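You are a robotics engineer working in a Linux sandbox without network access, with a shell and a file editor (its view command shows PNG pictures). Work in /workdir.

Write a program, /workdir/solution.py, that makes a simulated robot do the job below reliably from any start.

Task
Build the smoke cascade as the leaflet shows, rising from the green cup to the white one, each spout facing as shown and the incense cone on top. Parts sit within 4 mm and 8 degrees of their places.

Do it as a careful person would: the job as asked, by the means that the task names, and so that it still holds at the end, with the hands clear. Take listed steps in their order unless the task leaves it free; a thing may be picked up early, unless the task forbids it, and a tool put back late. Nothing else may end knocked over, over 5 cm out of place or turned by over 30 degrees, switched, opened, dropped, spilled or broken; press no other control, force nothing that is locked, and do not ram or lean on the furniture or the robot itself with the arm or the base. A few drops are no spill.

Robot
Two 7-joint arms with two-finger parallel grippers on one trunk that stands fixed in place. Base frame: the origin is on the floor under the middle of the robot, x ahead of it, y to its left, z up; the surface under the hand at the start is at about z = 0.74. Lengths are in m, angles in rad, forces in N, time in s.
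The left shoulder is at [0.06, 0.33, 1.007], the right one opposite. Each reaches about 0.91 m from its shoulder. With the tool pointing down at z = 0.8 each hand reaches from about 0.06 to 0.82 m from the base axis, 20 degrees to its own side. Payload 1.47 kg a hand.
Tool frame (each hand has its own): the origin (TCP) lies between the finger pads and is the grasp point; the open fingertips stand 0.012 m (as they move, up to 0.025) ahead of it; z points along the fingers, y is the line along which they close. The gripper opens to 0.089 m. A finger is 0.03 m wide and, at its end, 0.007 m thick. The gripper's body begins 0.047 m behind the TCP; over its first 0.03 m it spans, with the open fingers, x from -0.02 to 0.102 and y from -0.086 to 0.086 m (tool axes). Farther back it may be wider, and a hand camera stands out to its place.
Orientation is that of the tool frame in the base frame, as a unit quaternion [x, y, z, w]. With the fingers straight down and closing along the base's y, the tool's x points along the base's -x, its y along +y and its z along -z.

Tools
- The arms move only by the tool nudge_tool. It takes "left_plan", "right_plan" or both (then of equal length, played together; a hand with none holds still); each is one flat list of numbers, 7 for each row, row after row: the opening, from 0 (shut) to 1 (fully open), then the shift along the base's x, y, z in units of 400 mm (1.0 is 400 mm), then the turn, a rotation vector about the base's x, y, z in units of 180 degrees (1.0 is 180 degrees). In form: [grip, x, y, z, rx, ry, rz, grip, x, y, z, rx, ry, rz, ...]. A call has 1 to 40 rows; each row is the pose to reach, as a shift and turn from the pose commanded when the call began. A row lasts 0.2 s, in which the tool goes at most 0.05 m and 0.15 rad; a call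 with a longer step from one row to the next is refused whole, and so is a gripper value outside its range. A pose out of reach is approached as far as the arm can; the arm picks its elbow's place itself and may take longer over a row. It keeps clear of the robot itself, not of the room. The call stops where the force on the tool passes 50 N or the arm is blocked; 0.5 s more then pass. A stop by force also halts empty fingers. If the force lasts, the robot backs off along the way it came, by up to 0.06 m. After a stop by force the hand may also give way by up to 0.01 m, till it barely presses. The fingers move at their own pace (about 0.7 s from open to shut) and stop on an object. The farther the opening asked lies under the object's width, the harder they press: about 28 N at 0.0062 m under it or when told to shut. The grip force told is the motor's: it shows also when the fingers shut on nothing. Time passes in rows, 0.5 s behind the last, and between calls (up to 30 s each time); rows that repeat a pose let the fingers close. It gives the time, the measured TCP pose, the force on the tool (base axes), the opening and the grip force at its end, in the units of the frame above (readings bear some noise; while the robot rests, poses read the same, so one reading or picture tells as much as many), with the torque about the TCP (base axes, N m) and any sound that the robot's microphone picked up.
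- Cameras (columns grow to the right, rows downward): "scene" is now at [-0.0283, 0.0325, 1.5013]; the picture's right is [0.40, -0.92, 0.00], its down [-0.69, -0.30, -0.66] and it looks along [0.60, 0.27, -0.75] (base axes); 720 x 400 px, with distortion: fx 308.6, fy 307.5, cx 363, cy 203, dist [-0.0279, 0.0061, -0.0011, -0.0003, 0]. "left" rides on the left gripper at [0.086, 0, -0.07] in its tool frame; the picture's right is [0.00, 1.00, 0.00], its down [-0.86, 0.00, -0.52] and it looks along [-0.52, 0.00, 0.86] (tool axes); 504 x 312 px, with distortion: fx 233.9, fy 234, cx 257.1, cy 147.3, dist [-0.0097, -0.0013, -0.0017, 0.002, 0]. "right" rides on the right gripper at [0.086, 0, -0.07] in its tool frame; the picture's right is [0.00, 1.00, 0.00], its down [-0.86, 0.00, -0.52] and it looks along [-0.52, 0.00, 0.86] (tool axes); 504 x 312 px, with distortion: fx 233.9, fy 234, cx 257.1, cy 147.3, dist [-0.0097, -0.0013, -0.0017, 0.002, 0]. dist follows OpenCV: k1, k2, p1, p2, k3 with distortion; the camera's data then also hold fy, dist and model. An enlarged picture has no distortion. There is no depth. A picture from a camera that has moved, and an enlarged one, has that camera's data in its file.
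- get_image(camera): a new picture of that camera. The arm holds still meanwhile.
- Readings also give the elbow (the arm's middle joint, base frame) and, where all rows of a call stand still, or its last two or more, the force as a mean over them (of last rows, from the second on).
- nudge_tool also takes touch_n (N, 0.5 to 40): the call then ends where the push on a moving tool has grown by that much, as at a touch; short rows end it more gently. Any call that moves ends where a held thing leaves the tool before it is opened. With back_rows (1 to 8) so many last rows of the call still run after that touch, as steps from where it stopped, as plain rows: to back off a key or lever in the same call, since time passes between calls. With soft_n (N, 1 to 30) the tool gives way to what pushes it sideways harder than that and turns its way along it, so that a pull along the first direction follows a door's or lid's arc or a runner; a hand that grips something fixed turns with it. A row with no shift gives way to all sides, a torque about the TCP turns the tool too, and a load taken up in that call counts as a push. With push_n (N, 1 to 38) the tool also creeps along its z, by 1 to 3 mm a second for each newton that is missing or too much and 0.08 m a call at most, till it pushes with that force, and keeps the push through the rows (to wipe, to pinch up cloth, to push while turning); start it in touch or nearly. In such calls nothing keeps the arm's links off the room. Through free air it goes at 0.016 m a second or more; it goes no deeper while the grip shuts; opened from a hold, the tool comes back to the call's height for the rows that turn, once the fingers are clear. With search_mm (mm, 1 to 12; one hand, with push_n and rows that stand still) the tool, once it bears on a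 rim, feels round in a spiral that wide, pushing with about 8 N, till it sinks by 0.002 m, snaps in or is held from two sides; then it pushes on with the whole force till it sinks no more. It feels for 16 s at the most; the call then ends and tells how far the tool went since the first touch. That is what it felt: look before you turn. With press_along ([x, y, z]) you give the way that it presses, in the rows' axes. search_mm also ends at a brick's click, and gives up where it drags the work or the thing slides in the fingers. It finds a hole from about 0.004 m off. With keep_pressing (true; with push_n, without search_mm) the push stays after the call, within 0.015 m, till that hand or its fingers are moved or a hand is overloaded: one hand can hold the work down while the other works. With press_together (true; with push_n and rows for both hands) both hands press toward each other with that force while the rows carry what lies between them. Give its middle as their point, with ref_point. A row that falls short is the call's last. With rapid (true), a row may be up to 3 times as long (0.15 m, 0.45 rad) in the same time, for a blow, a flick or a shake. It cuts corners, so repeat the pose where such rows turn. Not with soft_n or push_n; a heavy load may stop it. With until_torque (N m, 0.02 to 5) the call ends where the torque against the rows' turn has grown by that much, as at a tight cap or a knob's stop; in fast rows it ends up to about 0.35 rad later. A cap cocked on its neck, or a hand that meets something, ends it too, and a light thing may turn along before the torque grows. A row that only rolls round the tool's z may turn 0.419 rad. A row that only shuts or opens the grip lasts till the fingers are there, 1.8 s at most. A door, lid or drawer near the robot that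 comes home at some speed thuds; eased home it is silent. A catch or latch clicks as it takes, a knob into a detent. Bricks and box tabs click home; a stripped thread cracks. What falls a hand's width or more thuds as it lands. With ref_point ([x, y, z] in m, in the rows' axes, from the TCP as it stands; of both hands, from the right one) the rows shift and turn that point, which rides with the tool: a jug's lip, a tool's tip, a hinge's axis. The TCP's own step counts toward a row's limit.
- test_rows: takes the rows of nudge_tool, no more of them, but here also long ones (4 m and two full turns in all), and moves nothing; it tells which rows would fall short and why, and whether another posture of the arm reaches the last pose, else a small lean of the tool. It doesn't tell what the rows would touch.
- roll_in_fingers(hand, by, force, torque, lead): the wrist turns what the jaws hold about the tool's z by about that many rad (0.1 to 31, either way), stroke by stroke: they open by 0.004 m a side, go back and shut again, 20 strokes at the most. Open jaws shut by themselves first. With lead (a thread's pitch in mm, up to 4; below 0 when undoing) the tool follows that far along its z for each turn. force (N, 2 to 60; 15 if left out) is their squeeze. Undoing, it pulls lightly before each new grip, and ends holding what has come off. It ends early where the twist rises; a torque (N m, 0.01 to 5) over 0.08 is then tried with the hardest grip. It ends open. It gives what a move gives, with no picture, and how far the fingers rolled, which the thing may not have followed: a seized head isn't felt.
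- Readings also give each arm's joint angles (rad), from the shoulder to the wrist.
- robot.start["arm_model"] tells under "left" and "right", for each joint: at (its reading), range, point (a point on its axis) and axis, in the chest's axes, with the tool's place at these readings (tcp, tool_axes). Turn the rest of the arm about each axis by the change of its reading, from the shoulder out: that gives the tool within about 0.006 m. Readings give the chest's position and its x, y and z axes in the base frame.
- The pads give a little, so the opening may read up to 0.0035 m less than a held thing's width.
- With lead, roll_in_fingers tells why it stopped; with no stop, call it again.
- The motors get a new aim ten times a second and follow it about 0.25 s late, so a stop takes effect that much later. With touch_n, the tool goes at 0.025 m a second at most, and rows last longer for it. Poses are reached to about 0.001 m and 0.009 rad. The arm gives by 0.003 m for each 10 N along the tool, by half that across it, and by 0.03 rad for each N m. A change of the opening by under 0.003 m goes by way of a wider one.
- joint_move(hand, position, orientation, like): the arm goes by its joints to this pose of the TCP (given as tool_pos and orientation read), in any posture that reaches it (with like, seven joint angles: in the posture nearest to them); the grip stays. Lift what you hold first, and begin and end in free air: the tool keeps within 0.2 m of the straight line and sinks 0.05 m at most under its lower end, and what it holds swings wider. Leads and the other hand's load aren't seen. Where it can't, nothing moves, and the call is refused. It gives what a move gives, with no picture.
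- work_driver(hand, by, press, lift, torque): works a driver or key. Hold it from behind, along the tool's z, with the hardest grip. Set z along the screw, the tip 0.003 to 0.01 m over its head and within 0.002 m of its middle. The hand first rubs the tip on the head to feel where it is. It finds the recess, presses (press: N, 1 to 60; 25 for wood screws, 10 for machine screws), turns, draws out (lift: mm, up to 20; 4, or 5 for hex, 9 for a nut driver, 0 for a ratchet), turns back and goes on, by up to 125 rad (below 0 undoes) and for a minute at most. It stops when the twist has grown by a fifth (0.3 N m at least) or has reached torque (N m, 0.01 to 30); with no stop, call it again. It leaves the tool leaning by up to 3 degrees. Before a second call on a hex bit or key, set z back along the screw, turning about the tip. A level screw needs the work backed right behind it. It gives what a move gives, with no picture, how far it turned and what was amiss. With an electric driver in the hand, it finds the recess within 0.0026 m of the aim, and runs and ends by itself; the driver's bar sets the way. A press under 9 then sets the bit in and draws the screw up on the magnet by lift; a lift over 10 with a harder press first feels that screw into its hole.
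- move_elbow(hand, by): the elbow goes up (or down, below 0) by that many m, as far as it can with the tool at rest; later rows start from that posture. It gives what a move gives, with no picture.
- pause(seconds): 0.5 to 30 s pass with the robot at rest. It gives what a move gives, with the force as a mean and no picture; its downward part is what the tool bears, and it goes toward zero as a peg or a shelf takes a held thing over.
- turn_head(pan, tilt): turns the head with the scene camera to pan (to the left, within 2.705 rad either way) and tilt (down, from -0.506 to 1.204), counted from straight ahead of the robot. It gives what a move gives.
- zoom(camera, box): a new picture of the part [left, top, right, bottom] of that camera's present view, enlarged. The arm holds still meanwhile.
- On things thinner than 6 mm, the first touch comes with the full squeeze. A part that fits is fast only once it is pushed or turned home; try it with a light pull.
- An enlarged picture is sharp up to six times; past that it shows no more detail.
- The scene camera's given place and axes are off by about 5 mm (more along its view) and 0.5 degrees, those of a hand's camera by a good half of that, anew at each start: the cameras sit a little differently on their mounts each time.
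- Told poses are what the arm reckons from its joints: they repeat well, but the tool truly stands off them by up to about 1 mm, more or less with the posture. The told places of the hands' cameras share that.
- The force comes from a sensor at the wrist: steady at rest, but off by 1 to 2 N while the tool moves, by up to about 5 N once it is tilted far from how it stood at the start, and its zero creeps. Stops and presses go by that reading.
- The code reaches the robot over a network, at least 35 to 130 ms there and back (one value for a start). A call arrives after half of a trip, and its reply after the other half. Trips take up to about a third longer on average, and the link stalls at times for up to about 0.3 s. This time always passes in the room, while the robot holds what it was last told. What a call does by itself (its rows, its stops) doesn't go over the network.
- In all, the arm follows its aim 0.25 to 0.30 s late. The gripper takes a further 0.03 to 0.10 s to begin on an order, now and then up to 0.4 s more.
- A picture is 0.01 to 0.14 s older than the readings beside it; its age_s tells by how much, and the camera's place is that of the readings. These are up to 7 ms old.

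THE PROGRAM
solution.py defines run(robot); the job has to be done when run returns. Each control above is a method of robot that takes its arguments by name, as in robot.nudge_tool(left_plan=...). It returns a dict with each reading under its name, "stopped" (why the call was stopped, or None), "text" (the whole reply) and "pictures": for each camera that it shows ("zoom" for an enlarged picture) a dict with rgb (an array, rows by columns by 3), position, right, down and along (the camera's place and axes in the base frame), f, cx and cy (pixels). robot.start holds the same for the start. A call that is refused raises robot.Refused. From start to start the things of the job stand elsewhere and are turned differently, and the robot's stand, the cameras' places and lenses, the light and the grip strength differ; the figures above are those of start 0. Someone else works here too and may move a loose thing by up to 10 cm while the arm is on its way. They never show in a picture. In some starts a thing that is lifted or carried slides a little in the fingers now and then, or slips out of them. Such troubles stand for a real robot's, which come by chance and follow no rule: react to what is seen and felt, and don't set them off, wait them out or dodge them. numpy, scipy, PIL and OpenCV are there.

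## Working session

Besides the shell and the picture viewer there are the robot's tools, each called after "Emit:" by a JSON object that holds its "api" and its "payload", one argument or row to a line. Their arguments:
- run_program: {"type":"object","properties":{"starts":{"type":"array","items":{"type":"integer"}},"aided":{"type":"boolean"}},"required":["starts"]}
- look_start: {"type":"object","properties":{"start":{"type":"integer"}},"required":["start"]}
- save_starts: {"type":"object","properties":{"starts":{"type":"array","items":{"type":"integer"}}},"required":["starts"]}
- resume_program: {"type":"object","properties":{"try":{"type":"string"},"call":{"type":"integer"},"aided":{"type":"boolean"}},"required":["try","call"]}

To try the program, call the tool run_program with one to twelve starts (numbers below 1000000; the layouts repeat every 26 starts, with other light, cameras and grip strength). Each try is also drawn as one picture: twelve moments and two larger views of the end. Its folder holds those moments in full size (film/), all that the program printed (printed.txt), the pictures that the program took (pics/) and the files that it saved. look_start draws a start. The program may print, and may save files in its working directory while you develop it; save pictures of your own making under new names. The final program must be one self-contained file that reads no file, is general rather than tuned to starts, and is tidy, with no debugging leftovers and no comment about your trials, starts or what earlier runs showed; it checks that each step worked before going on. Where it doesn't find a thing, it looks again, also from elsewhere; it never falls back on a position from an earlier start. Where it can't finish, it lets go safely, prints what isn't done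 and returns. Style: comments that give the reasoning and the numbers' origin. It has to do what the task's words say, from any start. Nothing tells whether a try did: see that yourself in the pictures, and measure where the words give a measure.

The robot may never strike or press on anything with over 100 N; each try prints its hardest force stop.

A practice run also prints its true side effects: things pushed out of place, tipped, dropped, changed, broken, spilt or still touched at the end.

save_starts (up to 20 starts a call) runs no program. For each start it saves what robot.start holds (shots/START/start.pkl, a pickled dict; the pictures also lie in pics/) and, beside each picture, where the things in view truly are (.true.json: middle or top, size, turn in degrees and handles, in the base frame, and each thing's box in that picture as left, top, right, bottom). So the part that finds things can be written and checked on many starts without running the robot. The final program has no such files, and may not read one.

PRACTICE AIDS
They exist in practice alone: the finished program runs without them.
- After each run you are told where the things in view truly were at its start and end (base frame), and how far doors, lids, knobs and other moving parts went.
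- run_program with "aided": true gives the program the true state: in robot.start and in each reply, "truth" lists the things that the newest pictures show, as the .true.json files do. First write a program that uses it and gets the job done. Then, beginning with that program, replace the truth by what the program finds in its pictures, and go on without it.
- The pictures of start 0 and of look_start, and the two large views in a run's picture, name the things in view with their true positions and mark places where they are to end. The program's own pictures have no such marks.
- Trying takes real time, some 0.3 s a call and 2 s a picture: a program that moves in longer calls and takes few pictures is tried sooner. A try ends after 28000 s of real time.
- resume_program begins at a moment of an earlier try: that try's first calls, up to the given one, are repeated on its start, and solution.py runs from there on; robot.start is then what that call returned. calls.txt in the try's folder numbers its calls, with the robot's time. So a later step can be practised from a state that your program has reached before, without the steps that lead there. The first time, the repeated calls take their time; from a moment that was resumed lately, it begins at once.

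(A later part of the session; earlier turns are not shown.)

```bash
cd /workdir/dev; cat src/d_arm.py; cat src/e_bench.py
```

```text
# ---------------------------------------------------------------- the arms

WIDEST = 0.0888                 # the gripper's full opening
PLAY = 0.0035                   # each finger's distance from a part before and after holding it
SQUEEZE = 0.005                 # asked under a part's width: about 20 N
DOWN = pose(turn=(0, np.pi, 0))
MOUNT = pose((0.086, 0, -0.0703), (0, -31.13 * DEG, 0)) @ pose(turn=(0, 0, np.pi / 2))


class Trouble(Exception):
    """A step did not work; the message says what was seen or felt."""


def tool_at(point, yaw, tilt=0.0):
    """A tool pose with the fingers down. They point away from the camera's side by tilt,
    and at yaw 0 the camera rides on the robot's side."""
    return pose(point, (0, 0, yaw)) @ pose(turn=(0, -tilt, 0)) @ DOWN


def pinch(point, yaw, tilt, width, offset, depth):
    """Such a pose that has the point between the pads, offset from their middle and at depth
    from the fingertips."""
    return tool_at(point, yaw, tilt) @ pose((offset, 0, depth - fingertip(width)))


def hull(narrow, wide):
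    """Boxes in the tool frame (low and high corners; y for one side) that hold the gripper
    at all openings from narrow to wide. The sizes are from side views of it."""
    y0, y1, tip = narrow / 2 / MM, wide / 2 / MM, fingertip(narrow) / MM
    boxes = np.array([(-15.5, 15.5, y0, y1 + 7, tip - 40, tip),         # plate
                      (-8, 8, y0, y1 + 14, tip - 50, tip - 8),          # its backing
                      (-15, 15, y0, y1 + 20, -60, tip - 36),            # the linkage, in steps
                      (-15, 15, y0, y1 + 34, -80, tip - 46),
                      (-10, 10, y0, y1 + 53, -90, tip - 53),
                      (-25, 35, -55, 55, -100, -43),                    # body
                      (-42, 42, -55, 55, -250, -100),                   # body and wrist
                      (-60, -30, -20, 20, -122, -82),                   # plug
                      (70, 115, -16, 16, -102, -62),                    # camera
                      (35, 85, -6, 6, -130, -88)]) * MM                 # its strut
    return boxes[:, 0::2], boxes[:, 1::2]


def lowest(T, boxes):
    """The height over the table of boxes at pose T (mirrored in y)."""
    middle, half = (boxes[1] + boxes[0]) / 2, (boxes[1] - boxes[0]) / 2
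    mirrored = middle @ T[2, :3] - 2 * np.maximum(middle[:, 1] * T[2, 1], 0)
    return (mirrored - half @ np.abs(T[2, :3])).min() + T[2, 3] - TABLE


def gap(T, boxes, cloud):
    """The least distance from such boxes to the points of a cloud, each less its doubt
    (the fourth column), and their height over the table."""
    middle, half, height = (boxes[1] + boxes[0]) / 2, (boxes[1] - boxes[0]) / 2, lowest(T, boxes)
    near = cloud[cloud[:, 2] + cloud[:, 3] > TABLE + height - 0.03]
    x, y, z = apply(inv(T), near[:, :3]).T
    least = min(np.min(np.maximum(np.maximum(abs(x - m[0]) - h[0], abs(abs(y) - m[1]) - h[1]),
                                  abs(z - m[2]) - h[2]) - near[:, 3], initial=0.03)
                for m, h in zip(middle, half))
    return least, height


def hand_gap(T, narrow, wide, cloud):
    """The same for the gripper. Past 35 degrees of tilt the wrist joints come low too."""
    gaps = [gap(T, hull(narrow, wide), cloud)]
    if T[2, 2] > -np.cos(35 * DEG):
        gaps.append(gap(T, np.array([[(-0.12, -0.12, -0.32)], [(0.12, 0.12, -0.19)]]), cloud))
    return np.min(gaps, 0)


class Arm:
    def __init__(self, robot, side):
        self.robot, self.side, self.reply = robot, side, robot.start
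        self.sign = 1 if side == "left" else -1
        self.shoulder = np.array([0.06, 0.33 * self.sign, 1.007])
        self.rest = tool_at((0.26, 0.52 * self.sign, 1.09), 0.76 * self.sign + np.pi)
        self.mount = MOUNT          # the camera's true place on the tool, once measured
        self.offset = np.zeros(3)   # between the tool's place by the camera and by the readings
        self.aim = self.measured()  # the commanded pose, from which rows are counted
        self.opening = self.width()
        self.load, self.grip = None, None       # the held part and its pose in the tool frame
        self.failed = []            # (pose, cost): it didn't get there, or had no view or hold

    def reading(self, name):
        return self.reply[f"{self.side}_{name}"]

    def width(self):
        return self.reading("width")

    def squeezes(self):
        """Empty fingers get to the opening that was asked, and then the motor rests."""
        return self.reading("gripper_force") > 3 and self.width() > self.opening + 0.8 * MM

    def measured(self):
        return pose(self.reading("tool_pos") + self.offset,
                    Rotation.from_quat(self.reading("orientation")).as_rotvec())

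    def posture(self, T):
        """The reach left at pose T, and the last joint's turn there (0 with the camera on
        the far side). From the arm's model: the wrist lies 0.247 m behind the TCP and
        0.076 m off the tool's axis, and at most 0.649 m from the shoulder."""
        z = T[:3, 2]
        span = T[:3, 3] - 0.247 * z - self.shoulder
        out = unit(span - (span @ z) * z)
        reach = norm(span - 0.076 * out)
        return min(0.649 - reach, reach - 0.2), np.arctan2(-out @ T[:3, 1], out @ T[:3, 0])

    def reaches(self, T):
        """The last joint stops at 3.05 rad; the rest of that is for the elbow's own drift."""
        reach, roll = self.posture(T)
        return reach > 0.01 and abs(roll) < 2.7

    def room(self, T, cloud):
        """The gap of the hand and its load to the things at pose T, and to the table."""
        gaps = [hand_gap(T, self.width(), self.width(), cloud)]
        if self.load:
            gaps.append(gap(T @ self.grip, (self.load.corners[:1], self.load.corners[-1:]), cloud))
        return np.min(gaps, 0)

    def line(self, A, B, step=0.04, turn_step=0.13):
        """Poses on the straight way from A to B, turning the way round that the wrist can."""
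        def parts(T):
            lean = swing(-UP, T[:3, 2])
            bearing = np.arctan2(*(T[:3, 3] - self.shoulder)[1::-1])
            roll = self.posture(T)[1]
            if abs(roll) > 2.7:     # near half a turn only the joint's reading tells which way round
                joint = -self.sign * self.reading("joint angles")[6]
                roll = joint + wrap(roll - joint)
            return lean, yaw_of(pose(turn=-lean) @ T @ DOWN), bearing - roll
        (lean0, yaw0, free0), (lean1, yaw1, free1) = parts(A), parts(B)
        turn = free1 - free0 + wrap(yaw1 - yaw0 - free1 + free0)
        way = B[:3, 3] - A[:3, 3]
        n = int(max(norm(way) / step, np.hypot(turn, norm(lean1 - lean0)) / turn_step)) + 1
        return [pose(A[:3, 3] + way * t, lean0 + (lean1 - lean0) * t) @ upright(0, 0, 0, yaw0 + turn * t) @ DOWN
                for t in np.arange(1, n + 1) / n]

    def rows(self, poses):
        grip = np.clip(self.opening / WIDEST, 0, 1)
        return {f"{self.side}_plan": [float(x) for T in poses for x in
                                      (grip, *(T - self.aim)[:3, 3] / 0.4, *turn_between(self.aim, T) / np.pi)]}

    def move(self, T, step=0.04):
        """Straight to T through free air; the last row is repeated to let the arm settle."""
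        poses = self.line(self.aim, T, step) + [T]
        for i in range(0, len(poses), 40):
            self.reply = self.robot.nudge_tool(**self.rows(poses[i:i + 40]))
            self.aim, at = poses[i:i + 40][-1], self.measured()
            why = self.reply["stopped"]
            if why or norm((at - self.aim)[:3, 3]) > 5 * MM or norm(turn_between(at, self.aim)) > 0.05:
                self.reply = self.robot.pause(seconds=1)
                self.aim = self.measured()
                if self.load and not self.squeezes():   # a stop for a lost load comes 0.5 s late
                    back = (poses[0] - self.aim)[:3, 3]
                    self.load.last = self.load.middle(self.aim @ self.grip) + unit(back) * min(norm(back), 0.1)
                else:
                    self.failed.append((T, 10))
                raise Trouble(f"the {self.side} arm: {why or 'it fell short'}")
            if self.load:
                self.load.last = self.load.middle(self.aim @ self.grip)

    def failures_near(self, T):
        return sum(cost for F, cost in self.failed
                   if norm((T - F)[:3, 3]) < 0.06 and norm(turn_between(T, F)) < 0.2)

    def ready(self):
        """Goes by its joints to a pose high before the shoulder, with the upper arm straight
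        up. On straight ways the elbow wanders, till the first joint may meet its stop."""
        self.reply = self.robot.joint_move(hand=self.side, position=[0.53, 0.33 * self.sign, 1.07],
                                           orientation=[1, 0, 0, 0], like=[0, 0, 0, 1.78, 0, 1.4, 0])
        self.aim = self.measured()

    def lower(self, depth, force):
        """Down by depth or until something pushes back by force; returns what is left of depth."""
        T = shifted(self.aim, -UP * depth)
        self.reply = self.robot.nudge_tool(**self.rows(self.line(self.aim, T, 3 * MM)[-40:]), touch_n=force)
        at = self.measured()
        self.aim = shifted(T, UP * (at[2, 3] - T[2, 3])) if self.reply["stopped"] else T
        return at[2, 3] - T[2, 3]

    def ease(self, height, zero):
        """Feels its way straight up or down to a height of the TCP, and returns how far it
        stayed short. Aiming 2.5 mm ahead pushes with 4 to 5 N. The hand gives way to side
        forces (counted from zero) at about the arm's own stiffness, and where it sticks it
        rocks a little to each side, as one does with a tight peg."""
        way, stalls = np.sign(height - self.aim[2, 3]), 0
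        left = (height - self.measured()[2, 3]) * way
        while left > -2.5 * MM * (way < 0) and stalls < (5 if left > 1.5 * MM else 1):
            side = (self.reading("wrist_force") - zero) * [1, 1, 0]
            rock = np.array([(0, 0, 0), (0, 0, 0), (1, 0, 0), (-1.5, 1, 0), (0.5, -2, 0)][stalls]) * 0.7 * MM
            T = shifted(self.aim, side * 0.3 * MM * (norm(side) > 0.4) + rock)
            T[2, 3] = height + way * (2.5 * MM - left)
            self.move(T)
            before, left = left, (height - self.measured()[2, 3]) * way
            stalls = stalls + 1 if before - left < 0.6 * MM else 0
        return left

    def open_to(self, width):
        self.opening = min(width, WIDEST)
        self.reply = self.robot.nudge_tool(**self.rows([self.aim] * 2))

    def zoom(self, box):
        """A picture from the hand. Its camera data are finer than the tool's readings, so
        the tool's pose is taken from them."""
        picture = self.robot.zoom(camera=self.side, box=[float(b) for b in box])["pictures"]["zoom"]
        self.aim = camera_pose(picture) @ inv(MOUNT)
        self.offset = self.aim[:3, 3] - self.reading("tool_pos")
        view = View(picture, self.aim @ self.mount)
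        view.hand = [(finger_mesh(self.width(), linkage=True), self.aim)]
        if self.load:
            view.hand.append((self.load.mesh, self.aim @ self.grip))
        return view

    def look(self, points):
        return self.zoom(box_round(self.robot.start["pictures"][self.side], self.aim @ self.mount, points))

    def calibrate(self):
        """Measures how the camera sits on its mount from the fingers at three openings."""
        shots = []
        for width in (0.014, 0.04, 0.066):
            self.open_to(width)
            view = self.look(grid((-0.02, 0.02), (-0.05, 0.05), (-0.005, 0.026)) @ self.aim[:3, :3].T + self.aim[:3, 3])
            view.T, view.eye = MOUNT, MOUNT[:3, 3]
            shots.append((view, finger_mesh(self.width()), ()))
        shifts = grid(*[np.arange(-13, 14) * MM] * 3)
        T = best_of(shots, [np.eye(4)], shifts, MM)
        # The spread is that which the robot's description gives for the mount, or a little more.
        T = fit(shots, T, MOUNT, np.r_[[5 * MM] * 3, [0.3 * DEG] * 3], np.eye(4))
        good = np.mean([match(view, mesh, T)[0] for view, mesh, _ in shots]) > 0.35
        if good:
            self.mount = inv(T) @ MOUNT
        return good


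# ---------------------------------------------------------------- the things on the table

GOOD = 0.4          # a match above this is the thing: true ones reach 0.5 to 0.9, chance ones 0.2
SURE = 0.56         # a part's shadow can pass for it with up to 0.5
ROUGH = 0.02        # the doubt after a search: the scene camera's half degree, and its mount

# In the leaflet's frame, by the head's pictures: the table's corners with 0.07 m to spare for
# where the leaflet stands on it, and the wall behind it.
TABLE_TOP = (-0.45, -0.54), (0.2, 0.54)
WALL = grid([0.21], np.arange(-0.9, 0.9, 0.025), np.arange(0, 0.5, 0.025))


class Thing:
    """period is the turn after which it looks the same (0 if it is round); step (mm) and turns
    are the spacing and the number of yaws of the search for it; for tint see tint()."""

    def __init__(self, name, mesh, period, step, turns, tint, spacing=2.5 * MM):
        self.name, self.mesh, self.period, self.tint = name, mesh, period, np.array(tint)
        self.step, self.yaws = step * MM, np.arange(turns) * period / turns
        self.skin = mesh.cloud(spacing)
        self.corners = grid(*zip(mesh.V.min(0), mesh.V.max(0)))
        self.radius = norm(self.corners - self.corners.mean(0)).max()
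        self.height = mesh.V[:, 2].max()
        self.pose = None            # None while it is not known, or in a hand
        self.last = None            # where its middle was last known to be
        self.doubt = 0.0            # how far off the pose may be
        self.on = None              # the thing that carries it

    def middle(self, T=None):
        return apply(self.pose if T is None else T, UP * self.height / 2)

    def top(self, T=None):
        """The top of its axis while it stands, else its middle."""
        T = self.pose if T is None else T
        return apply(T, UP * self.height) if T[2, 2] > 0.9 else self.middle(T)

    def distance(self, point):
        return norm(apply(self.pose, self.skin) - point).min()

    def bottom(self, T):
        return apply(T, self.mesh.V)[:, 2].min()

    def laid(self, T, level=TABLE):
        """T raised or lowered so that the thing touches that level."""
        return shifted(T, UP * (level - self.bottom(T)))

    def base(self):
        """The thing on the table that carries this one, else itself."""
        return self.on.base() if self.on else self

    def spins(self):
        """The turns about its own axis that make no difference."""
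        return [upright(0, 0, 0, a) for a in np.arange(0, 6.28, self.period or np.pi / 8)]


class Part(Thing):
    def fits(self, support, seat, entry):
        """It belongs at pose seat in the support's frame, which it enters by entry (mm)."""
        self.support, self.seat, self.entry = support, seat, entry * MM
        self.origin = None          # where it last stood before it was taken up
< truncated lines 295-462 >
... def unexplained(self, view, part):
        """A view without the edges of the other things, which a hand's camera puts right to
        2 mm and the head's to 10 mm. The holder's sides, and its grain, look much like a stem."""
        others = [t for t in self.known([part]) if view.shows(apply(t.pose, t.skin)).any()]
        view = view.without([outline(view, t.mesh, t.pose, count=800)[0] for t in others],
                            2 * MM if view.hand else 10 * MM)
        view.grain = 2.5 if part in self.stems else 1
        return view

    def blockers(self, view, thing, T):
        """The meshes, with their poses, that may hide some of a thing at pose T."""
        ray, found, family = thing.middle(T) - view.eye, list(view.hand), self.family(thing.base())
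        for other in self.known([thing]):
            place = T @ inv(thing.pose) @ other.pose if other in family else other.pose
            to = other.middle(place) - view.eye
            if norm(to - ray * np.clip(to @ ray / (ray @ ray), 0, 1)) < thing.radius + other.radius:
                found.append((other.mesh, place))
        return found

    def shots(self, view, thing, T):
        """What fit() needs for a thing at pose T. All that is put together with it counts as
        one body, so that a dark stem's end is placed by the whole basin."""
        shots = [(view, thing.mesh, self.blockers(view, thing, T))]
        for other in self.family(thing.base()):
            if other is not thing:
                place = inv(thing.pose) @ other.pose
                if view.shows(apply(T @ place, other.skin[::10])).any():
                    shots.append((view, other.mesh.moved(place), self.blockers(view, other, T @ place)))
        return shots

    def settle(self, view, thing, T, reach, turn):
        """The best pose on the same level within reach and turn of T, its match, and the
        share of it that is in sight."""
        base = thing.base()
        if not base.period and abs(T[2, 2]) > 0.9:
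            turn = 0
        finest = max(0.8 * MM, 1 / view.scale(thing.middle(T)))
        expected, slack = T, np.array([reach, reach, 0, 0, 0, turn / 4])
        while True:
            step = max(reach / 9, finest)
            n = int(np.ceil(turn * base.radius / step / 2))
            poses = [turned(T, UP * turn * k / max(n, 1), thing.top(T)) for k in range(-n, n + 1)]
            T = best_of(self.shots(view, thing, T), poses, level_grid(reach, step), step)
            if step == finest:
                break
            reach, turn = 1.5 * step, min(turn, 3 * step / base.radius)
        fits = []
        for start in (T, expected) if norm((T - expected)[:3, 3]) < 5 * MM else (T,):
            shots = self.shots(view, thing, start)
            T = fit(shots, start, pose(thing.top(start)), slack, expected)
            matches = np.array([match(view, mesh, T, others) for _, mesh, others in shots])
            fits.append((matches.prod(1).sum(), T, *matches[0]))
        return max(fits, key=first)[1:]

    def faced(self, view, thing, T):
        """T, or the look-alike of it that the picture favours; None if the picture can't tell.
        The basin's sockets stand the same after half a turn, but for their colours; a cup is
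        the same after an eighth of a turn, but for its spout."""
        others = self.blockers(view, thing, T)
        if thing is self.basin:
            rims = [apply(T, circle(11.5, SOCKET_TOP, 16, *tier[2]) * MM) for tier in TIERS[1:3]]
            r, _, b = np.subtract(*[colour(view, rim[in_sight(view.eye, rim, others)]) for rim in rims])
            if r - b < -0.3:        # the yellow socket's place is bluer than the blue one's
                return self.settle(view, thing, T @ upright(0, 8 * MM, 0, np.pi), 3 * MM, DEG)[0]
            return T if r - b > 0.3 or len(self.family(thing)) > 1 else None
        if thing in self.cups:
            poses = [T @ upright(0, 0, 0, k * np.pi / 4) for k in range(8)]
            scores = []
            for P in poses:
                points, normals = outline(view, thing.mesh, P, others, 800)
                spout = (apply(inv(P), points)[:, 0] > thing.corners[:, 1].max() + MM) & view.shows(points)
                scores.append(spout.sum() > 8 and agreement(view, points[spout], normals[spout], np.zeros((1, 3)),
                                                            0.4 * MM * view.scale(T[:3, 3]))[0])
            next_best, best = np.argsort(scores)[-2:]
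            return poses[best] if scores[best] > max(scores[next_best] + 0.15, 0.3) else None
        return T

    def best_faced(self, view, thing, T):
        faced = self.faced(view, thing, T)
        return T if faced is None else faced

    def track(self, view, thing, need=GOOD):
        """Brings a thing's pose up to date from a hand's picture; False if it isn't seen there."""
        rough = thing.doubt > 5 * MM
        turn = min(0.6, max(3 * thing.doubt, 4 * MM) / thing.base().radius)
        T, score, share = self.settle(view, thing, thing.pose, max(1.5 * thing.doubt, 4 * MM), turn)
        if score < SURE and not rough:      # it may have been nudged
            wider = self.settle(view, thing, thing.pose, 0.025, 3 * turn)
            if wider[1] > max(score + 0.15, SURE) and wider[2] > 0.8 * share:
                T, score, share = wider
        if score < need or share < (0.25 if rough and thing is not self.leaflet else 0.1):
            return False
        if thing.on is self.holder:     # had the holder been moved, a neighbour could pass for it
            place = T @ inv(thing.pose) @ self.holder.pose
            score, share = match(view, self.holder.mesh, place, self.blockers(view, self.holder, place))
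            if score < 0.3 and share > 0.1:
                return False
        if rough:
            T = self.faced(view, thing, T)
        if T is not None:
            self.set(thing, T, max(0.5 * MM, 1.5 / view.scale(thing.middle(T))))
        return T is not None

    def tumble(self, views, part, T):
        """The best pose near T of a part that may lie any way, and its match. One picture
        doesn't tell its height, so then it is kept on its level."""
        level, single = part.bottom(T), len(views) == 1

        def shots(T):
            return [(view, part.mesh, self.blockers(view, part, T)) for view in views]

        def better(T, turns, step):
            poses = [turned(T, T[:3, :3] @ turn, part.middle(T)) for turn in turns]
            steps = np.arange(-2, 3) * step
            if single:
                poses = [part.laid(P, level) for P in poses]
            return best_of(shots(T), poses, grid(steps, steps, [0] if single else steps), step)

        for step, turn in ((2.5 * MM, 0.2), (1.8 * MM, 0.12), (1.2 * MM, 0.06), (0.8 * MM, 0.03)):
            T = better(T, grid((-turn, 0, turn), (-turn, 0, turn), [0]), step)
            if part.period and step > MM:
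                T = better(T, grid([0], [0], np.arange(0, part.period, np.pi / 16)), step)
        slack = np.r_[3 * MM, 3 * MM, 3 * MM * (not single), [3 * DEG] * 3]
        T = fit(shots(T), T, pose(part.middle(T)), slack)
        scores, shares = np.array([match(view, mesh, T, others) for view, mesh, others in shots(T)]).T
        # A scrap of an outline matches too easily, and nothing floats or leans on air.
        propped = part.bottom(T) > TABLE + 0.015 or (part in self.stems and 0.2 < abs(T[2, 2]) < 0.98)
        belief = 0.7 if propped and self.alone(part, T) else 1
        return T, belief * scores @ shares / max(shares.sum(), 0.6 if single else 0.9)

    def alone(self, part, T):
        """Whether a part at pose T touches nothing but the table or the basin's floor."""
        others = self.cloud([part])[:, :3]
        others = cKDTree(others[others[:, 2] > TABLE + (BASIN_FLOOR + 3) * MM])
        return others.query(apply(T, part.skin))[0].min() > 5 * MM

    def pin_down(self, views, part):
        """Places a part, which is roughly found, from two close pictures."""
        views, step = [self.unexplained(view, part) for view in views], 3.5 * MM
        poses = [shifted(T, part.middle() * [1, 1, 0]) for T in part.lies()]
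        across = np.arange(-6, 7) * step
        shifts = grid(across, across, np.arange(11) * step)
        scores = sum(search(view, part.mesh, poses, shifts, step, self.blockers(view, part, part.pose), 100)
                     for view in views)
        starts = [shifted(poses[k], shifts[scores[k].argmax()]) for k in np.argsort(-scores.max(1))[:8]]
        T, score = max((self.tumble(views, part, T) for T in [part.pose] + starts), key=second)
        if score < SURE or not any(self.coloured(view, part, T, fallen=True) for view in views):
            return False
        for view in views:
            T = self.best_faced(view, part, T)
        self.set(part, self.at_rest(part, T), MM)
        return True

    def at_rest(self, part, T):
        """Two pictures give a height to about 4 mm and a lean to a few degrees. What the part
        must be resting on tells them better."""
        middle, is_stem = part.middle(T), part in self.stems
        if is_stem and T[2, 2] < 0:     # its ends are alike
            T = T @ pose(UP * part.height, (np.pi, 0, 0))
        if lean_of(T) < max(5 * DEG, 6 * MM / part.height):
            T = upright(*(middle - UP * part.height / 2), yaw_of(T))
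            for seat in part.seats_near(middle, 5 * MM):
                if abs(T[2, 3] - seat[2, 3]) < 5 * MM:
                    return part.laid(T, seat[2, 3])
        floor = TABLE + BASIN_FLOOR * MM * (norm((middle - self.basin.middle())[:2]) < 0.08)
        alone = self.alone(part, T)
        if alone and is_stem and lean_of(T) > 70 * DEG:     # then it lies flat on one side
            T = turned(T, swing(T[:3, 2], T[:3, 2] * [1, 1, 0]), middle)
            side = max([*T[:3, :2].T, *-T[:3, :2].T], key=lambda normal: normal[2])
            T = turned(T, swing(side, UP), middle)
        return part.laid(T, floor) if -6 * MM < part.bottom(T) - floor < (8 if alone else 3) * MM else T

    def coloured(self, view, thing, T, fallen):
        """Whether the picture has the thing's colour at pose T; the cups differ in little else.
        Light changes the brightness most. A fallen part shows other faces and gets more leeway."""
        leeway = np.array([0.7, 0.17, 0.25]) * (1.4 if fallen else 1)
        return (abs(tint(view, thing, T, self.blockers(view, thing, T)) - thing.tint) < leeway).all()

    def candidates(self, view, thing, poses, cells):
        """Those poses, shifted by one of cells, where the picture's edges suit the thing,
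        best first."""
        cells = cells[view.shows(cells + UP * (TABLE + 0.015))]
        # Within a tile the thing is seen from nearly the same side, so one outline will do.
        tiles = np.round(cells[:, :2] / (0.4 * (view.eye[2] - TABLE))) @ [1, 1000]
        best, which = np.zeros(len(cells)), np.zeros(len(cells), int)
        for tile in (tiles == k for k in np.unique(tiles)):
            middle = cells[tile].mean(0)
            scores = search(view, thing.mesh, [shifted(T, middle) for T in poses], cells[tile] - middle,
                            thing.step, count=100)
            best[tile], which[tile] = scores.max(0), scores.argmax(0)
        apart = min(0.5 * thing.radius, 0.02 if thing in self.parts else 1)
        while len(best) and best.max() > 0.25:
            k = best.argmax()
            yield shifted(poses[which[k]], cells[k])
            best[norm(cells - cells[k]) < apart] = 0

    def find(self, views, thing, centre, reach, fallen=False):
        """Searches the table in these pictures for a thing, by its edges and its colour."""
        cells = level_grid(reach, thing.step) + [*centre[:2], 0]
        cells = cells[(norm((cells - centre)[:, :2]) < reach) & self.on_table(cells)]
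        poses = [upright(0, 0, TABLE, yaw) for yaw in thing.yaws]
        if fallen:                      # it may also lie on the holder or across the basin
            views, poses = [self.unexplained(view, thing) for view in views], list(thing.lies())
            under = cKDTree(self.cloud([self.leaflet, *self.parts])[:, :2]).query(cells[:, :2])[0] < 0.01
            cells = np.vstack([cells, cells[under] + UP * self.holder.height])
        elif thing is self.leaflet:     # it faces the robot
            poses = [T for T in poses if T[:2, 0] @ unit(centre[:2]) > 0.6]
        elif thing.pose is not None:    # pushed aside, it isn't turned half round
            poses = [T @ spin for T in poses for spin in thing.spins()]
            poses = [T for T in poses if T[:, 0] @ thing.pose[:, 0] > 0.2]
        found = [(0, None, None)]
        for view in views:
            for T in itertools.islice(self.candidates(view, thing, poses, cells), 40 if fallen else 15):
                if not (self.coloured(view, thing, T, fallen)
                        and in_sight(view.eye, thing.top(T)[None], self.blockers(view, thing, T))[0]):
                    continue
                if fallen:
                    T, score = self.tumble([view], thing, T)
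                else:
                    turn = thing.period / len(thing.yaws)
                    T, score, share = self.settle(view, thing, T, 1.5 * thing.step, turn)
                    score *= min(share / 0.7, 1)
                found.append((score, T, view))
                if score > (0.72 if fallen else 0.6):
                    break
        score, T, view = max(found, key=first)
        if score > GOOD:
            self.set(thing, self.best_faced(view, thing, T), ROUGH)
        return score > GOOD

    def in_place(self, views, part):
        """False if these pictures should show a part where it is thought to be, but don't."""
        scores, shares = np.array([match(view, part.mesh, part.pose, self.blockers(view, part, part.pose))
                                   for view in views]).T
        return shares.sum() < 0.4 or scores @ shares > GOOD * shares.sum()

    def sort_stems(self, view):
        """Tells from a picture of the holder which stem stands in which of its holes."""
        holes = [self.holder.pose @ pose((x * MM, 0, STEM_FOOT * MM)) for x in SLOTS]
        scores = np.zeros((4, 4))
        for (i, stem), (j, hole) in itertools.product(enumerate(self.stems), enumerate(holes)):
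            points, normals = outline(view, stem.mesh, hole, count=400)
            end = points[:, 2] > stem.top(hole)[2] - 6 * MM
            scores[i, j] = agreement(view, points[end], normals[end], level_grid(3 * MM, MM),
                                     0.5 * MM * view.scale(hole[:3, 3])).max()
        order = max(itertools.permutations(range(4)), key=lambda order: scores[range(4), order].sum())
        for stem, j in zip(self.stems, order):
            stem.pose, stem.doubt, stem.on = holes[j], self.holder.doubt, self.holder
        return scores[range(4), order].min() > 0.3
```

```bash
cd /workdir/dev; sed -n 280,350p src/f_job.py; echo ......; sed -n 58,235p src/e_bench.py
```

```text
        for (cost, hold), arm in itertools.product(part.holds, self.arms):
            cost += 0.5 * (arm is not self.arm)
            if cost < best.cost:
                here, start = self.best_spin(arm, part, source, hold, clouds[0], False)
                if cost + here < best.cost:
                    there, end = self.best_spin(arm, part, target, hold, clouds[1], to_goal)
                    plan = Plan(cost + here + there, arm, start, hold, part.width, None if to_goal else end)
                    best = min(best, plan, key=first)
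        return best

    def free_spots(self, part):
        """Open places on the table, first those that suit both arms. The table is convex,
        so all between two known spots is on it."""
        cloud = self.bench.cloud([part])[::5, :2]
        spots = {tuple(np.round((a + (b - a) * t)[:2] / 0.04) * 0.04)
                 for a in self.spots for b in self.spots for t in (0, 0.25, 0.5)}
        spots = [s for s in map(np.array, spots) if norm(cloud - s).min() > max(part.radius, 0.03) + 0.025]
        return sorted(spots, key=lambda s: max(norm(s - arm.shoulder[:2]) for arm in self.arms))

    def plan(self, part):
        """For a standing part. Where no good hold serves all the way, it gets a stopover on
        the table from which another one does."""
        best = self.plan_move(part, part.pose, part.goal(), True)
        if best.cost > 8:
            for spot, yaw in itertools.product(self.free_spots(part)[:4], part.yaws):
                stopover = upright(*spot, TABLE, yaw)
                rest = 4 + self.plan_move(part, stopover, part.goal(), True).cost
                if rest < best.cost:
                    plan = self.plan_move(part, part.pose, stopover, False)
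                    best = min(best, plan._replace(cost=plan.cost + rest), key=first)
        return best

    def best_place(self, arm, part, hold, width, T, spots, cloud):
        """Where on the table to put a part that leans as at pose T: (cost, pose). One that
        will still lie has its top toward the robot, since it is next taken from there."""
        options = [(np.inf, None)]
        for (rank, spot), turn in itertools.product(enumerate(spots), np.arange(12) * np.pi / 6):
            place = upright(0, 0, 0, turn) @ T
            place = part.laid(shifted(place, np.r_[spot, 0] - part.middle(place)))
            cost = 0.1 * rank + 3 * (place[:2, 2] @ unit(spot) + 1) * (lean_of(place) > 1)
            if cost < min(options, key=first)[0]:
                options.append((cost + self.rate(arm, place @ hold, width, HOVER, part.top(place), cloud), place))
        return min(options, key=first)

    def plan_turn(self, part):
        """For a part that has fallen or is in the way: a hold, and a free place to put it down
        standing, or nearer to that."""
        cloud, spots, best = self.bench.cloud([part]), self.free_spots(part)[:12], NO_PLAN
        for (cost, start, hold, width, end), arm in itertools.product(sorted(part.turns(), key=first), self.arms):
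            if cost < best.cost:
                cost += self.rate(arm, start @ hold, width, HOVER, part.middle(), cloud)
            if cost < best.cost:
                there, place = self.best_place(arm, part, hold, width, end, spots, cloud)
                best = min(best, Plan(cost + there, arm, start, hold, width, place), key=first)
        return best

    # ------------------------------------------------------------ handling

    def pick(self, part, plan):
        """Takes a part up; False if a last look shows that it isn't as the plan has it."""
        bench, (_, arm, start, hold, width, _) = self.bench, plan
        stands = lean_of(start) < DEG
        if abs(arm.opening - width - 2 * PLAY) > MM:
            arm.open_to(width + 2 * PLAY)
        self.travel(arm, shifted(start @ hold, UP * HOVER))
        part.pose = start
        view = arm.look(ball(part.top() - UP * 0.012 * stands, 0.045 if stands else part.radius + 0.02))
        # Two pictures have placed a fallen part better than this slanting one could.
        if not (bench.track(view, part) if stands else bench.settle(view, part, start, 4 * MM, 0.05)[1] > 0.3):
            part.doubt = ROUGH
            arm.failed.append((start @ hold, 1))
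......
class Part(Thing):
    def fits(self, support, seat, entry):
        """It belongs at pose seat in the support's frame, which it enters by entry (mm)."""
        self.support, self.seat, self.entry = support, seat, entry * MM
        self.origin = None          # where it last stood before it was taken up

    def held_at(self, width, yaws, heights, offsets):
        """The holds to choose from, as (cost, tool pose in the part's frame), best first.
        The axis at one of the heights (mm) meets the pads 5 mm from the fingertips and one of
        the offsets (mm) from their middle. The tool tilts about the closing line only, since
        the pads would turn the part at any other tilt."""
        self.width, self.holds = width * MM, []
        for yaw, (rank, z), offset, tilt in itertools.product(
                yaws, enumerate(heights), offsets, (0, 8, -8, 16, -16, 24, -24, 33, -33)):
            T = pinch(UP * z * MM, yaw, tilt * DEG, self.width, offset * MM, 5 * MM)
            self.holds.append((abs(tilt) / 10 + abs(offset) / 8 + rank, T))
        self.holds.sort(key=first)

    def when_fallen(self, bands, rights):
        """A fallen part is taken by one of the bands (from, to; mm along its axis). Let go at
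        a lean of up to rights (degrees, about half its tipping angle) it ends on its foot."""
        self.bands, self.rights = np.array(bands) * MM, rights

    def lies(self):
        """Ways to lie on the table with the middle over the origin, close enough for a search."""
        apart = min(0.5, 4 * self.step / max(self.height, self.width))
        for lean in np.arange(0, 91 if self.period == np.pi / 2 else 181, 30) * DEG:
            turns = int(2 * np.pi * np.sin(lean) / apart) + 1
            for yaw in self.yaws if turns == 1 else np.arange(turns) * 2 * np.pi / turns:
                T = upright(0, 0, 0, yaw) @ pose(turn=(0, -lean, 0))
                yield self.laid(shifted(T, -self.middle(T)))

    def turns(self):
        """Ways to take the fallen part and turn it about the level closing line, as (cost, its
        pose, hold, width, its pose after the turn). The tool tilts by up to 48 degrees at either
        end, so one turn stands up a part that lies; one that is upside down is first laid on
        its side, and one that can't be reached for a turn is only moved."""
        is_stem, steep = self.period == np.pi / 2, abs(self.pose[2, 2]) > 0.94
        ends = {(abs(lean) / 4, lean) for lean in self.rights * np.linspace(-1, 1, 5)}
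        if lean_of(self.pose) > 105 * DEG:
            ends |= {(20 + abs(lean) / 10, lean) for lean in (-100, -85, 85, 100)}
        pads = sorted((abs(offset) / 6 + (12 - depth) / 4, offset * MM, depth * MM)
                      for offset in (0, 6, -6, 10, -10, 12.5, -12.5) for depth in (12, 7, 4))
        axis = self.pose[:, 0 if steep else 2]
        yaws = np.arctan2(axis[1], axis[0]) + np.arange(0, 6.28, np.pi / ((2 if is_stem else 8) if steep else 1))
        starts = [self.pose] + [self.pose @ pose(UP * self.height, (np.pi, 0, 0))] * is_stem
        for start, yaw, (low, high) in itertools.product(starts, yaws, self.bands):
            ahead, aside = upright(0, 0, 0, yaw)[:3, :2].T
            own = np.column_stack([apply(start, self.skin), np.zeros(len(self.skin))])
            centre = apply(start, UP * (low + high) / 2)
            across = (own[(self.skin[:, 2] > low) & (self.skin[:, 2] < high), :3] - centre) @ aside
            centre, width = centre + aside * (across.max() + across.min()) / 2, np.ptp(across)
            slant, boxes = np.arctan2(start[:3, 2] @ ahead, start[2, 2]), hull(width, width + 2 * PLAY)
            for tilt, (cost, lean) in itertools.product(np.arange(-48, 49, 6) * DEG, ends | {(45, slant / DEG)}):
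                last = tilt + wrap(slant - lean * DEG)
                cost += (tilt ** 2 + last ** 2) * 2 - 100 * (centre[2] - TABLE)
                for pad, offset, depth in pads if abs(last) < 48.5 * DEG else ():
                    T = pinch(centre, yaw, tilt, width, offset, depth)
                    if lowest(T, boxes) > MM:
                        hold = inv(start) @ T
                        end = self.laid(tool_at((0, 0, 0), 0, last) @ inv(hold))
                        if lowest(end @ hold, boxes) > MM and gap(T, boxes, own)[0] > -1.2 * MM:
                            yield cost + pad, start, hold, width, end
                            break

    def goal(self):
        T = self.support.pose @ self.seat
        return upright(*T[:3, 3], yaw_of(T))

    def seats_near(self, point, reach):
        """Where a part that was lost there may have dropped straight in."""
        return [T for T in (self.goal(), self.origin)
                if T is not None and norm((self.middle(T) - point)[:2]) < reach]

    def at_goal(self):
        """With some of the 4 mm and 8 degrees that are allowed to spare."""
        off = inv(self.goal()) @ self.pose
        turn = abs(wrap(yaw_of(off), self.period)) if self.period else 0
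        return norm(self.middle() - self.middle(self.goal())) < 3 * MM and max(turn, lean_of(off)) < 6 * DEG


def level_grid(reach, step):
    steps = np.arange(-round(reach / step), round(reach / step) + 1) * step
    return grid(steps, steps, [0.0])


def colour(view, points):
    """The median colour at those points, as logarithms of red, green and blue."""
    points = points[view.shows(points)]
    return np.log(np.median(sample(view.rgb, view.project(points)), 0) + 5) if len(points) else np.zeros(3)


def in_sight(eye, points, blockers):
    seen = np.ones(len(points), bool)
    for mesh, T in blockers:
        seen &= ~mesh.hides(apply(inv(T), eye), apply(inv(T), points))
    return seen


def tint(view, thing, T, blockers):
    """Brightness, redness and blueness of a thing at pose T against the table round it,
    which takes out the light and the camera's cast."""
    points = apply(T, thing.skin[::len(thing.skin) // 80 + 1])
    rings = np.vstack([circle(1, 0) * (thing.radius + out) for out in (0.02, 0.05, 0.09, 0.13)])
    rings += [*thing.middle(T)[:2], TABLE]
    r, g, b = (colour(view, points[in_sight(view.eye, points, [(thing.mesh, T), *blockers])])
               - colour(view, rings[in_sight(view.eye, rings, blockers) & view.shows(rings)][:32]))
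    return np.array([g, r - g, b - g])


class Bench:
    """What stands where, and how that is read from pictures."""

    def __init__(self):
        self.basin = Thing("basin", basin_mesh(), 2 * np.pi, 6, 24, (-1.1, 0.04, -0.05))
        self.leaflet = Thing("leaflet", leaflet_mesh(), 2 * np.pi, 10, 120, (-0.1, 0.02, -0.02), 6 * MM)
        self.holder = Thing("stem holder", holder_mesh(), np.pi, 6, 45, (-0.5, 0.2, -0.3))
        self.parts = []             # in the leaflet's order
        tints = (-0.57, -0.27, -0.31), (-0.4, 0.19, -0.63), (-0.83, -0.24, 0.32), (-0.2, 0.03, -0.07)
        for (name, length, (x, y), glaze, R, spout), cup_tint in zip(TIERS, tints):
            stem = Part(f"{name} stem", stem_mesh(length), np.pi / 2, 3, 4, (-1.1, 0.3, -0.25))
            stem.fits(self.basin, upright(x * MM, y * MM, STEM_FOOT * MM), SOCKET_TOP - STEM_FOOT)
            stem.held_at(12, [0], (length - 10, length - 6), (0, 5, -5, 8, -8))
            stem.when_fallen([(length - 18, length - 2), (length / 2 - 8, length / 2 + 8)], 0)
            cup = Part(f"{glaze} cup", cup_mesh(R), 2 * np.pi, 3.5, 8, cup_tint)
            cup.fits(stem, upright(0, 0, (length - CUP_DEPTH) * MM, spout), CUP_DEPTH)
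            # The pads lie on the flats between two scallops, as far from the spout as can be.
            cup.held_at(1.9 * R, np.array([1, -1, 7, 9]) * np.pi / 8, (24,), (0,))
            cup.when_fallen([(21, 32), (0, 10)], 16)
            self.parts += [stem, cup]
        self.stems, self.cups = self.parts[0::2], self.parts[1::2]
        collar = Part("collar", collar_mesh(), 0, 2.5, 1, (-0.57, 0.2, -0.7))
        collar.fits(cup, pose((0, 0, COLLAR_SEAT * MM)), CUP_RIM - COLLAR_SEAT)
        collar.held_at(24, [0], (24, 26), (0, 5, -5, 8, -8))
        collar.when_fallen([(15, 27), (0, 8)], 16)
        cone = Part("incense cone", cone_mesh(), 0, 2.5, 1, (-1.0, 0.45, -0.42))
        cone.fits(collar, pose((0, 0, POCKET_FLOOR * MM)), COLLAR_TOP - POCKET_FLOOR)
        cone.held_at(15, [0], (14.5, 16.5), (0, 5, -5, 8, -8))
        cone.when_fallen([(4, 17), (14, 24), (16, 26)], 12)
        self.parts += [collar, cone]
        self.things = [self.basin, self.leaflet, self.holder, *self.parts]

    def known(self, but=()):
        return [t for t in self.things if t.pose is not None and t not in but]

    def fitted(self):
        return [part for part in self.parts if part.on is part.support]

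    def family(self, thing):
        """The thing and all that it carries."""
        return [thing] + [t for other in self.things if other.on is thing for t in self.family(other)]

    def set(self, thing, T, doubt):
        """A new pose for a thing; all that is put together with it goes along."""
        for other in self.family(thing.base()):
            if other is not thing:
                other.pose, other.doubt = T @ inv(thing.pose) @ other.pose, doubt
        thing.pose, thing.doubt, thing.last = T, doubt, thing.middle(T)

    def cloud(self, but=()):
        """Points on all known things, with the doubt as a fourth column."""
        skins = [(apply(t.pose, t.skin), t.doubt) for t in self.known(but)]
        if self.leaflet.pose is not None:
            skins.append((apply(self.leaflet.pose, WALL), 0.01))
        return np.vstack([np.insert(skin, 3, doubt, 1) for skin, doubt in skins] + [np.zeros((0, 4))])

    def on_table(self, points):
        if self.leaflet.pose is None:
            return np.ones(len(points), bool)
        own = apply(inv(self.leaflet.pose), points)[:, :2]
        return ((own > TABLE_TOP[0]) & (own < TABLE_TOP[1])).all(1)

    def unexplained(self, view, part):
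        """A view without the edges of the other things, which a hand's camera puts right to
        2 mm and the head's to 10 mm. The holder's sides, and its grain, look much like a stem."""
        others = [t for t in self.known([part]) if view.shows(apply(t.pose, t.skin)).any()]
        view = view.without([outline(view, t.mesh, t.pose, count=800)[0] for t in others],
                            2 * MM if view.hand else 10 * MM)
```

```bash
cd /workdir/dev; cat src/a_geo.py src/b_models.py
```

```text
import collections
import contextlib
import copy
import itertools
import operator

import cv2
import numpy as np
from scipy.spatial import cKDTree
from scipy.spatial.transform import Rotation

MM = 0.001
DEG = np.pi / 180
UP = np.array([0.0, 0.0, 1.0])
first, second = operator.itemgetter(0), operator.itemgetter(1)


# ---------------------------------------------------------------- poses (4 x 4)

def pose(shift=(0, 0, 0), turn=(0, 0, 0)):
    """A pose from a position and a rotation vector."""
    T = np.eye(4)
    T[:3, :3] = cv2.Rodrigues(np.array(turn, float))[0]
    T[:3, 3] = shift
    return T


def upright(x, y, z, yaw=0.0):
    return pose((x, y, z), (0, 0, yaw))


def inv(T):
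    I = np.eye(4)
    I[:3, :3] = T[:3, :3].T
    I[:3, 3] = -T[:3, :3].T @ T[:3, 3]
    return I


def apply(T, points):
    return np.asarray(points) @ T[:3, :3].T + T[:3, 3]


def shifted(T, by):
    T = T.copy()
    T[:3, 3] += by
    return T


def turned(T, turn, about):
    """T turned by a rotation vector about a point, both in the base frame."""
    return pose(about, turn) @ pose(-np.asarray(about)) @ T


def turn_between(A, B):
    """The rotation vector, in base axes, that takes A's orientation to B's."""
    return Rotation.from_matrix(B[:3, :3] @ A[:3, :3].T).as_rotvec()


def swing(a, b):
    """The shortest rotation vector that takes direction a to direction b."""
    axis = np.cross(a, b)
    return unit(axis) * np.arctan2(norm(axis), np.dot(a, b))


def yaw_of(T):
    return np.arctan2(T[1, 0] - T[0, 1], T[0, 0] + T[1, 1])


def lean_of(T):
    return np.arccos(np.clip(T[2, 2], -1, 1))


def wrap(angle, period=2 * np.pi):
    return (angle + period / 2) % period - period / 2


def norm(v):
    return np.linalg.norm(v, axis=-1)


def unit(v):
    return v / np.maximum(norm(v), 1e-12)[..., None]


def grid(*axes):
    return np.stack(np.meshgrid(*axes, indexing="ij"), -1).reshape(-1, len(axes))


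# ---------------------------------------------------------------- meshes

class Mesh:
    """Skins stretched over stacks of rings (given in mm), and lines drawn on them."""

    def __init__(self, stacks, lines=(), sharp=60):
        vertices, faces, count = [], [], 0
        for stack in stacks:
            stack = np.array(stack, float)
            index = count + np.arange(stack[..., 0].size).reshape(stack.shape[:2])
            a, b = index[:-1], np.roll(index, -1, 1)[:-1]
            d, c = index[1:], np.roll(index, -1, 1)[1:]
            faces += [np.stack(t, -1).reshape(-1, 3) for t in ((a, b, c), (a, c, d))]
            vertices.append(stack.reshape(-1, 3))
            count += index.size
        lines = np.array(lines, float).reshape(-1, 3)
        self.V = np.vstack(vertices + [lines]) * MM
        self.F = np.vstack(faces)
        self.lines = count + np.arange(len(lines)).reshape(-1, 2)
        corners = self.V[self.F]
        cross = np.cross(corners[:, 1] - corners[:, 0], corners[:, 2] - corners[:, 0])
        self.area = norm(cross) / 2
        self.normal = cross / np.maximum(2 * self.area, 1e-30)[:, None]
        self.centre = corners.mean(1)
        # After sorting, the two faces that share an edge follow each other.
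        ends = np.sort(self.F[:, [0, 1, 1, 2, 2, 0]].reshape(-1, 2), 1)
        order = np.lexsort(ends.T)
        pair = np.flatnonzero((ends[order[1:]] == ends[order[:-1]]).all(1))
        self.edges = ends[order[pair]]
        self.sides = np.stack([order[pair] // 3, order[pair + 1] // 3], 1)
        self.crease = self.normal[self.sides].prod(1).sum(1) < np.cos(sharp * DEG)

    def moved(self, T):
        mesh = copy.copy(self)
        mesh.V, mesh.centre, mesh.normal = apply(T, self.V), apply(T, self.centre), self.normal @ T[:3, :3].T
        return mesh

    def hides(self, eye, points):
        """Which of the points this mesh covers as seen from eye (all in its own frame)."""
        front = ((eye - self.centre) * self.normal).sum(1) > 0
        a, b, c = (self.V[self.F[front, k]] - eye for k in range(3))
        rays = points - eye
        hit = np.ones((len(rays), len(a)), bool)
        for p, q in ((a, b), (b, c), (c, a)):
            hit &= rays @ np.cross(p, q).T <= 0
        ray, face = np.nonzero(hit)
        normal = self.normal[front][face]
        share = (normal * a[face]).sum(1) / ((normal * rays[ray]).sum(1) - 1e-15)
        hidden = np.zeros(len(rays), bool)
        hidden[ray[(share > 0) & ((1 - share) * norm(rays[ray]) > 0.4 * MM)]] = True
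        return hidden

    def cloud(self, spacing):
        """Points about spacing apart on the skin, the face that it stands on left out."""
        faces = self.V[self.F[self.centre[:, 2] > 0.1 * MM]]
        cuts = np.ceil(norm(faces - np.roll(faces, 1, 1)).max(1) / spacing).astype(int)
        points = []
        for n in np.unique(cuts):
            shares = np.array([(i, j, n - i - j) for i in range(n + 1) for j in range(n + 1 - i)])
            points.append((shares / n @ faces[cuts == n]).reshape(-1, 3))
        points = np.vstack(points)
        return points[np.unique(np.round(points / spacing), axis=0, return_index=True)[1]]


def circle(radius, z, n=32, x=0.0, y=0.0, lobes=0.0):
    """A ring; lobes is the depth of the eight scallops of a cup's rim, as a share of radius."""
    a = np.arange(n) * 2 * np.pi / n
    r = max(radius, 0.01) * (1 - lobes * (1 - np.cos(8 * a)) / 2)
    return np.stack([x + r * np.cos(a), y + r * np.sin(a), np.full(n, float(z))], 1)


def square(half, z, n=32, x=0.0, y=0.0):
    ring = circle(1, 0, n)
    return ring / np.abs(ring).max(1, keepdims=True) * half + [x, y, z]


def oblong(a, b, z, cut=0.01, steps=2):
    """A ring of half sides a and b whose corners are cut, or with more steps rounded."""
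    t = (np.arange(4)[:, None] + np.linspace(0, 1, steps)).ravel() * np.pi / 2
    sx, sy = np.repeat([1, -1, -1, 1], steps), np.repeat([1, 1, -1, -1], steps)
    return np.stack([sx * (a - cut) + cut * np.cos(t), sy * (b - cut) + cut * np.sin(t),
                     np.full(len(t), float(z))], 1)


def capped(rings):
    def shrunk(ring):
        return ring.mean(0) + (ring - ring.mean(0)) * 1e-3
    rings = [np.array(ring, float) for ring in rings]
    return [shrunk(rings[0])] + rings + [shrunk(rings[-1])]


def block(x0, x1, y0, y1, z0, z1):
    return capped([[(x0, y0, z), (x1, y0, z), (x1, y1, z), (x0, y1, z)] for z in (z0, z1)])


def lathe(profile, n=32):
    return [circle(r, z, n) for r, z in profile]


def loop(points):
    return [(p, q) for p, q in zip(points, np.roll(points, -1, 0))]



# ---------------------------------------------------------------- the kit
# Sizes in mm, measured by fitting these shapes to enlarged pictures of the kit.

TABLE = 0.74                    # height of the work surface, from the robot's description
STEM_FOOT = 8.0                 # a stem's foot above the table, in the holder as in the basin
BASIN_FLOOR = 4.0
SOCKET_TOP = 28.0               # the mouths of the basin's sockets
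CUP_DEPTH = 11.0                # how far a stem enters a cup's foot
CUP_RIM = 32.3
COLLAR_SEAT = 18.0              # where the collar's foot rests in the white cup
COLLAR_TOP, POCKET_FLOOR = 27.3, 21.3
SLOTS = (-69, -23, 23, 69)      # the holes along the holder

# The leaflet's steps, lowest tier first: stem and its length, its socket in the basin's
# frame, cup and its radius, and the way its spout faces there (each toward the cup below).
TIERS = (("shortest", 50, (44, -18), "green", 29.0, -90 * DEG),
         ("short", 74, (0, -18), "yellow", 27.2, 0.0),
         ("long", 98, (0, 26), "blue", 25.4, -90 * DEG),
         ("longest", 122, (-44, 26), "white", 23.6, 0.0))


def basin_mesh():
    dish = lathe([(0, 0), (80, 0), (84, 8), (87, 18.5), (86.4, 19.9), (85, 20.5), (83.6, 19.9),
                  (83, 18.5), (78, 8), (72, BASIN_FLOOR), (0, BASIN_FLOOR)], 48)
    sockets = [[circle(16, BASIN_FLOOR, 32, x, y), circle(14.15, SOCKET_TOP, 32, x, y),
                square(8, SOCKET_TOP, 32, x, y), square(6.2, SOCKET_TOP - 2, 32, x, y),
                square(6.2, STEM_FOOT, 32, x, y)] for _, _, (x, y), *_ in TIERS]
    return Mesh([dish] + sockets, sharp=40)


def holder_mesh():
    mouths = [line for x in SLOTS for line in loop(oblong(8, 8, 24.01)[::2] + [x, 0, 0])]
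    return Mesh([block(-95, 95, -25, 25, 0, 24)], mouths)


def leaflet_mesh():
    """A 420 x 300 board that leans back by 30 degrees, with the frames of its pictures."""
    def on_board(y, up, out=0.0):
        return np.array([up * 0.5 - out * 0.866, y, up * 0.866 + out * 0.5 + 3])
    board = capped([[on_board(y, up, out) for y, up in ((-210, 0), (-210, 300), (210, 300), (210, 0))]
                    for out in (-4, 0)])
    frames = [(on_board(-200, up, 0.1), on_board(200, up, 0.1)) for up in (95, 182.5, 271)]
    return Mesh([board], frames)


def stem_mesh(length):
    """12 mm square, all edges bevelled by 1.2 mm."""
    rings = oblong(4.8, 4.8, 0), oblong(6, 6, 1.2, 1.2), oblong(6, 6, length - 1.2, 1.2), oblong(4.8, 4.8, length)
    return Mesh([capped(rings)], loop(rings[1]) + loop(rings[2]))


def cup_mesh(R):
    """A scalloped bowl on a foot with a square hole; its open spout points along x."""
    n = 48
    foot = [circle(0, CUP_DEPTH, n), square(6.2, CUP_DEPTH, n), square(6.2, 2, n), square(8, 0, n),
            circle(13.1, 0, n), circle(13.1, 12, n)]
    wall = [(R - 3.5, 19.3, 0.4), (R - 0.3, 24, 0.83), (R, CUP_RIM - 1.1, 1),
            (R - 0.33, CUP_RIM - 0.33, 1), (R - 1.1, CUP_RIM, 1), (R - 1.9, CUP_RIM, 1),
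            (R - 2.67, CUP_RIM - 0.33, 1), (R - 3, CUP_RIM - 1.1, 1), (R - 4, 25, 0.6),
            (R - 8, 20, 0), (0, 16, 0)]

    def gutter(x, half, low, high):
        return [(x, half, low), (x, half, high), (x, half - 2.5, high), (x, half - 2.5, low + 1.9),
                (x, 2.5 - half, low + 1.9), (x, 2.5 - half, high), (x, -half, high), (x, -half, low)]
    return Mesh([foot + [circle(r, z, n, lobes=0.07 * share) for r, z, share in wall],
                 capped([gutter(R - 3, 6.5, 21.5, 31.35), gutter(R + 11, 5.05, 21.25, 25.2)])])


def collar_mesh():
    return Mesh([lathe([(0, 0), (11.2, 0), (11.2, 2.4), (9.85, 4.2), (9.85, 12.2), (12.05, 15.1),
                        (12.05, COLLAR_TOP), (9.4, COLLAR_TOP), (8.25, COLLAR_TOP - 1.3),
                        (8.25, POCKET_FLOOR), (2.95, POCKET_FLOOR), (2.95, 1)])], sharp=45)


def cone_mesh():
    return Mesh([lathe([(0, 0), (7.53, 0), (7.53, 17.2), (5.5, 27.5), (1.2, 36.6), (0, 36.6)])])


def fingertip(width):
    """How far ahead of the TCP the fingers end: they swing on links 55 mm long."""
    return np.sqrt(0.055 ** 2 - (width / 2 - 0.009) ** 2) - 0.0305


def finger_mesh(width, linkage=False):
    """Both fingers in the tool frame: pad, plate, the bar that backs it and, where it only
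    matters what they hide, a block for the linkage."""
    y, tip = width / 2 / MM, fingertip(width) / MM

    def plate(half, z0, z1, y0, y1, corner):
        ring = oblong(half, (z1 - z0) / 2, 0, corner, 5)
        return capped([np.stack([ring[:, 0], np.full(len(ring), side), (z0 + z1) / 2 - ring[:, 1]], 1)
                       for side in (y0, y1)])
    finger = [plate(15.3, tip - 38, tip - 1, y + 0.08, y + 2, 5),
              plate(15.35, tip - 40, tip, y + 2, y + 6.9, 3.5),
              plate(7.4, tip - 50, tip - 8.2, y + 6.9, y + 13.8, 5.5)]
    if linkage:
        finger.append(block(-15, 15, y + 3, y + 45, -80, tip - 34))
    return Mesh(finger + [np.array(stack) * [-1, -1, 1] for stack in finger])
```

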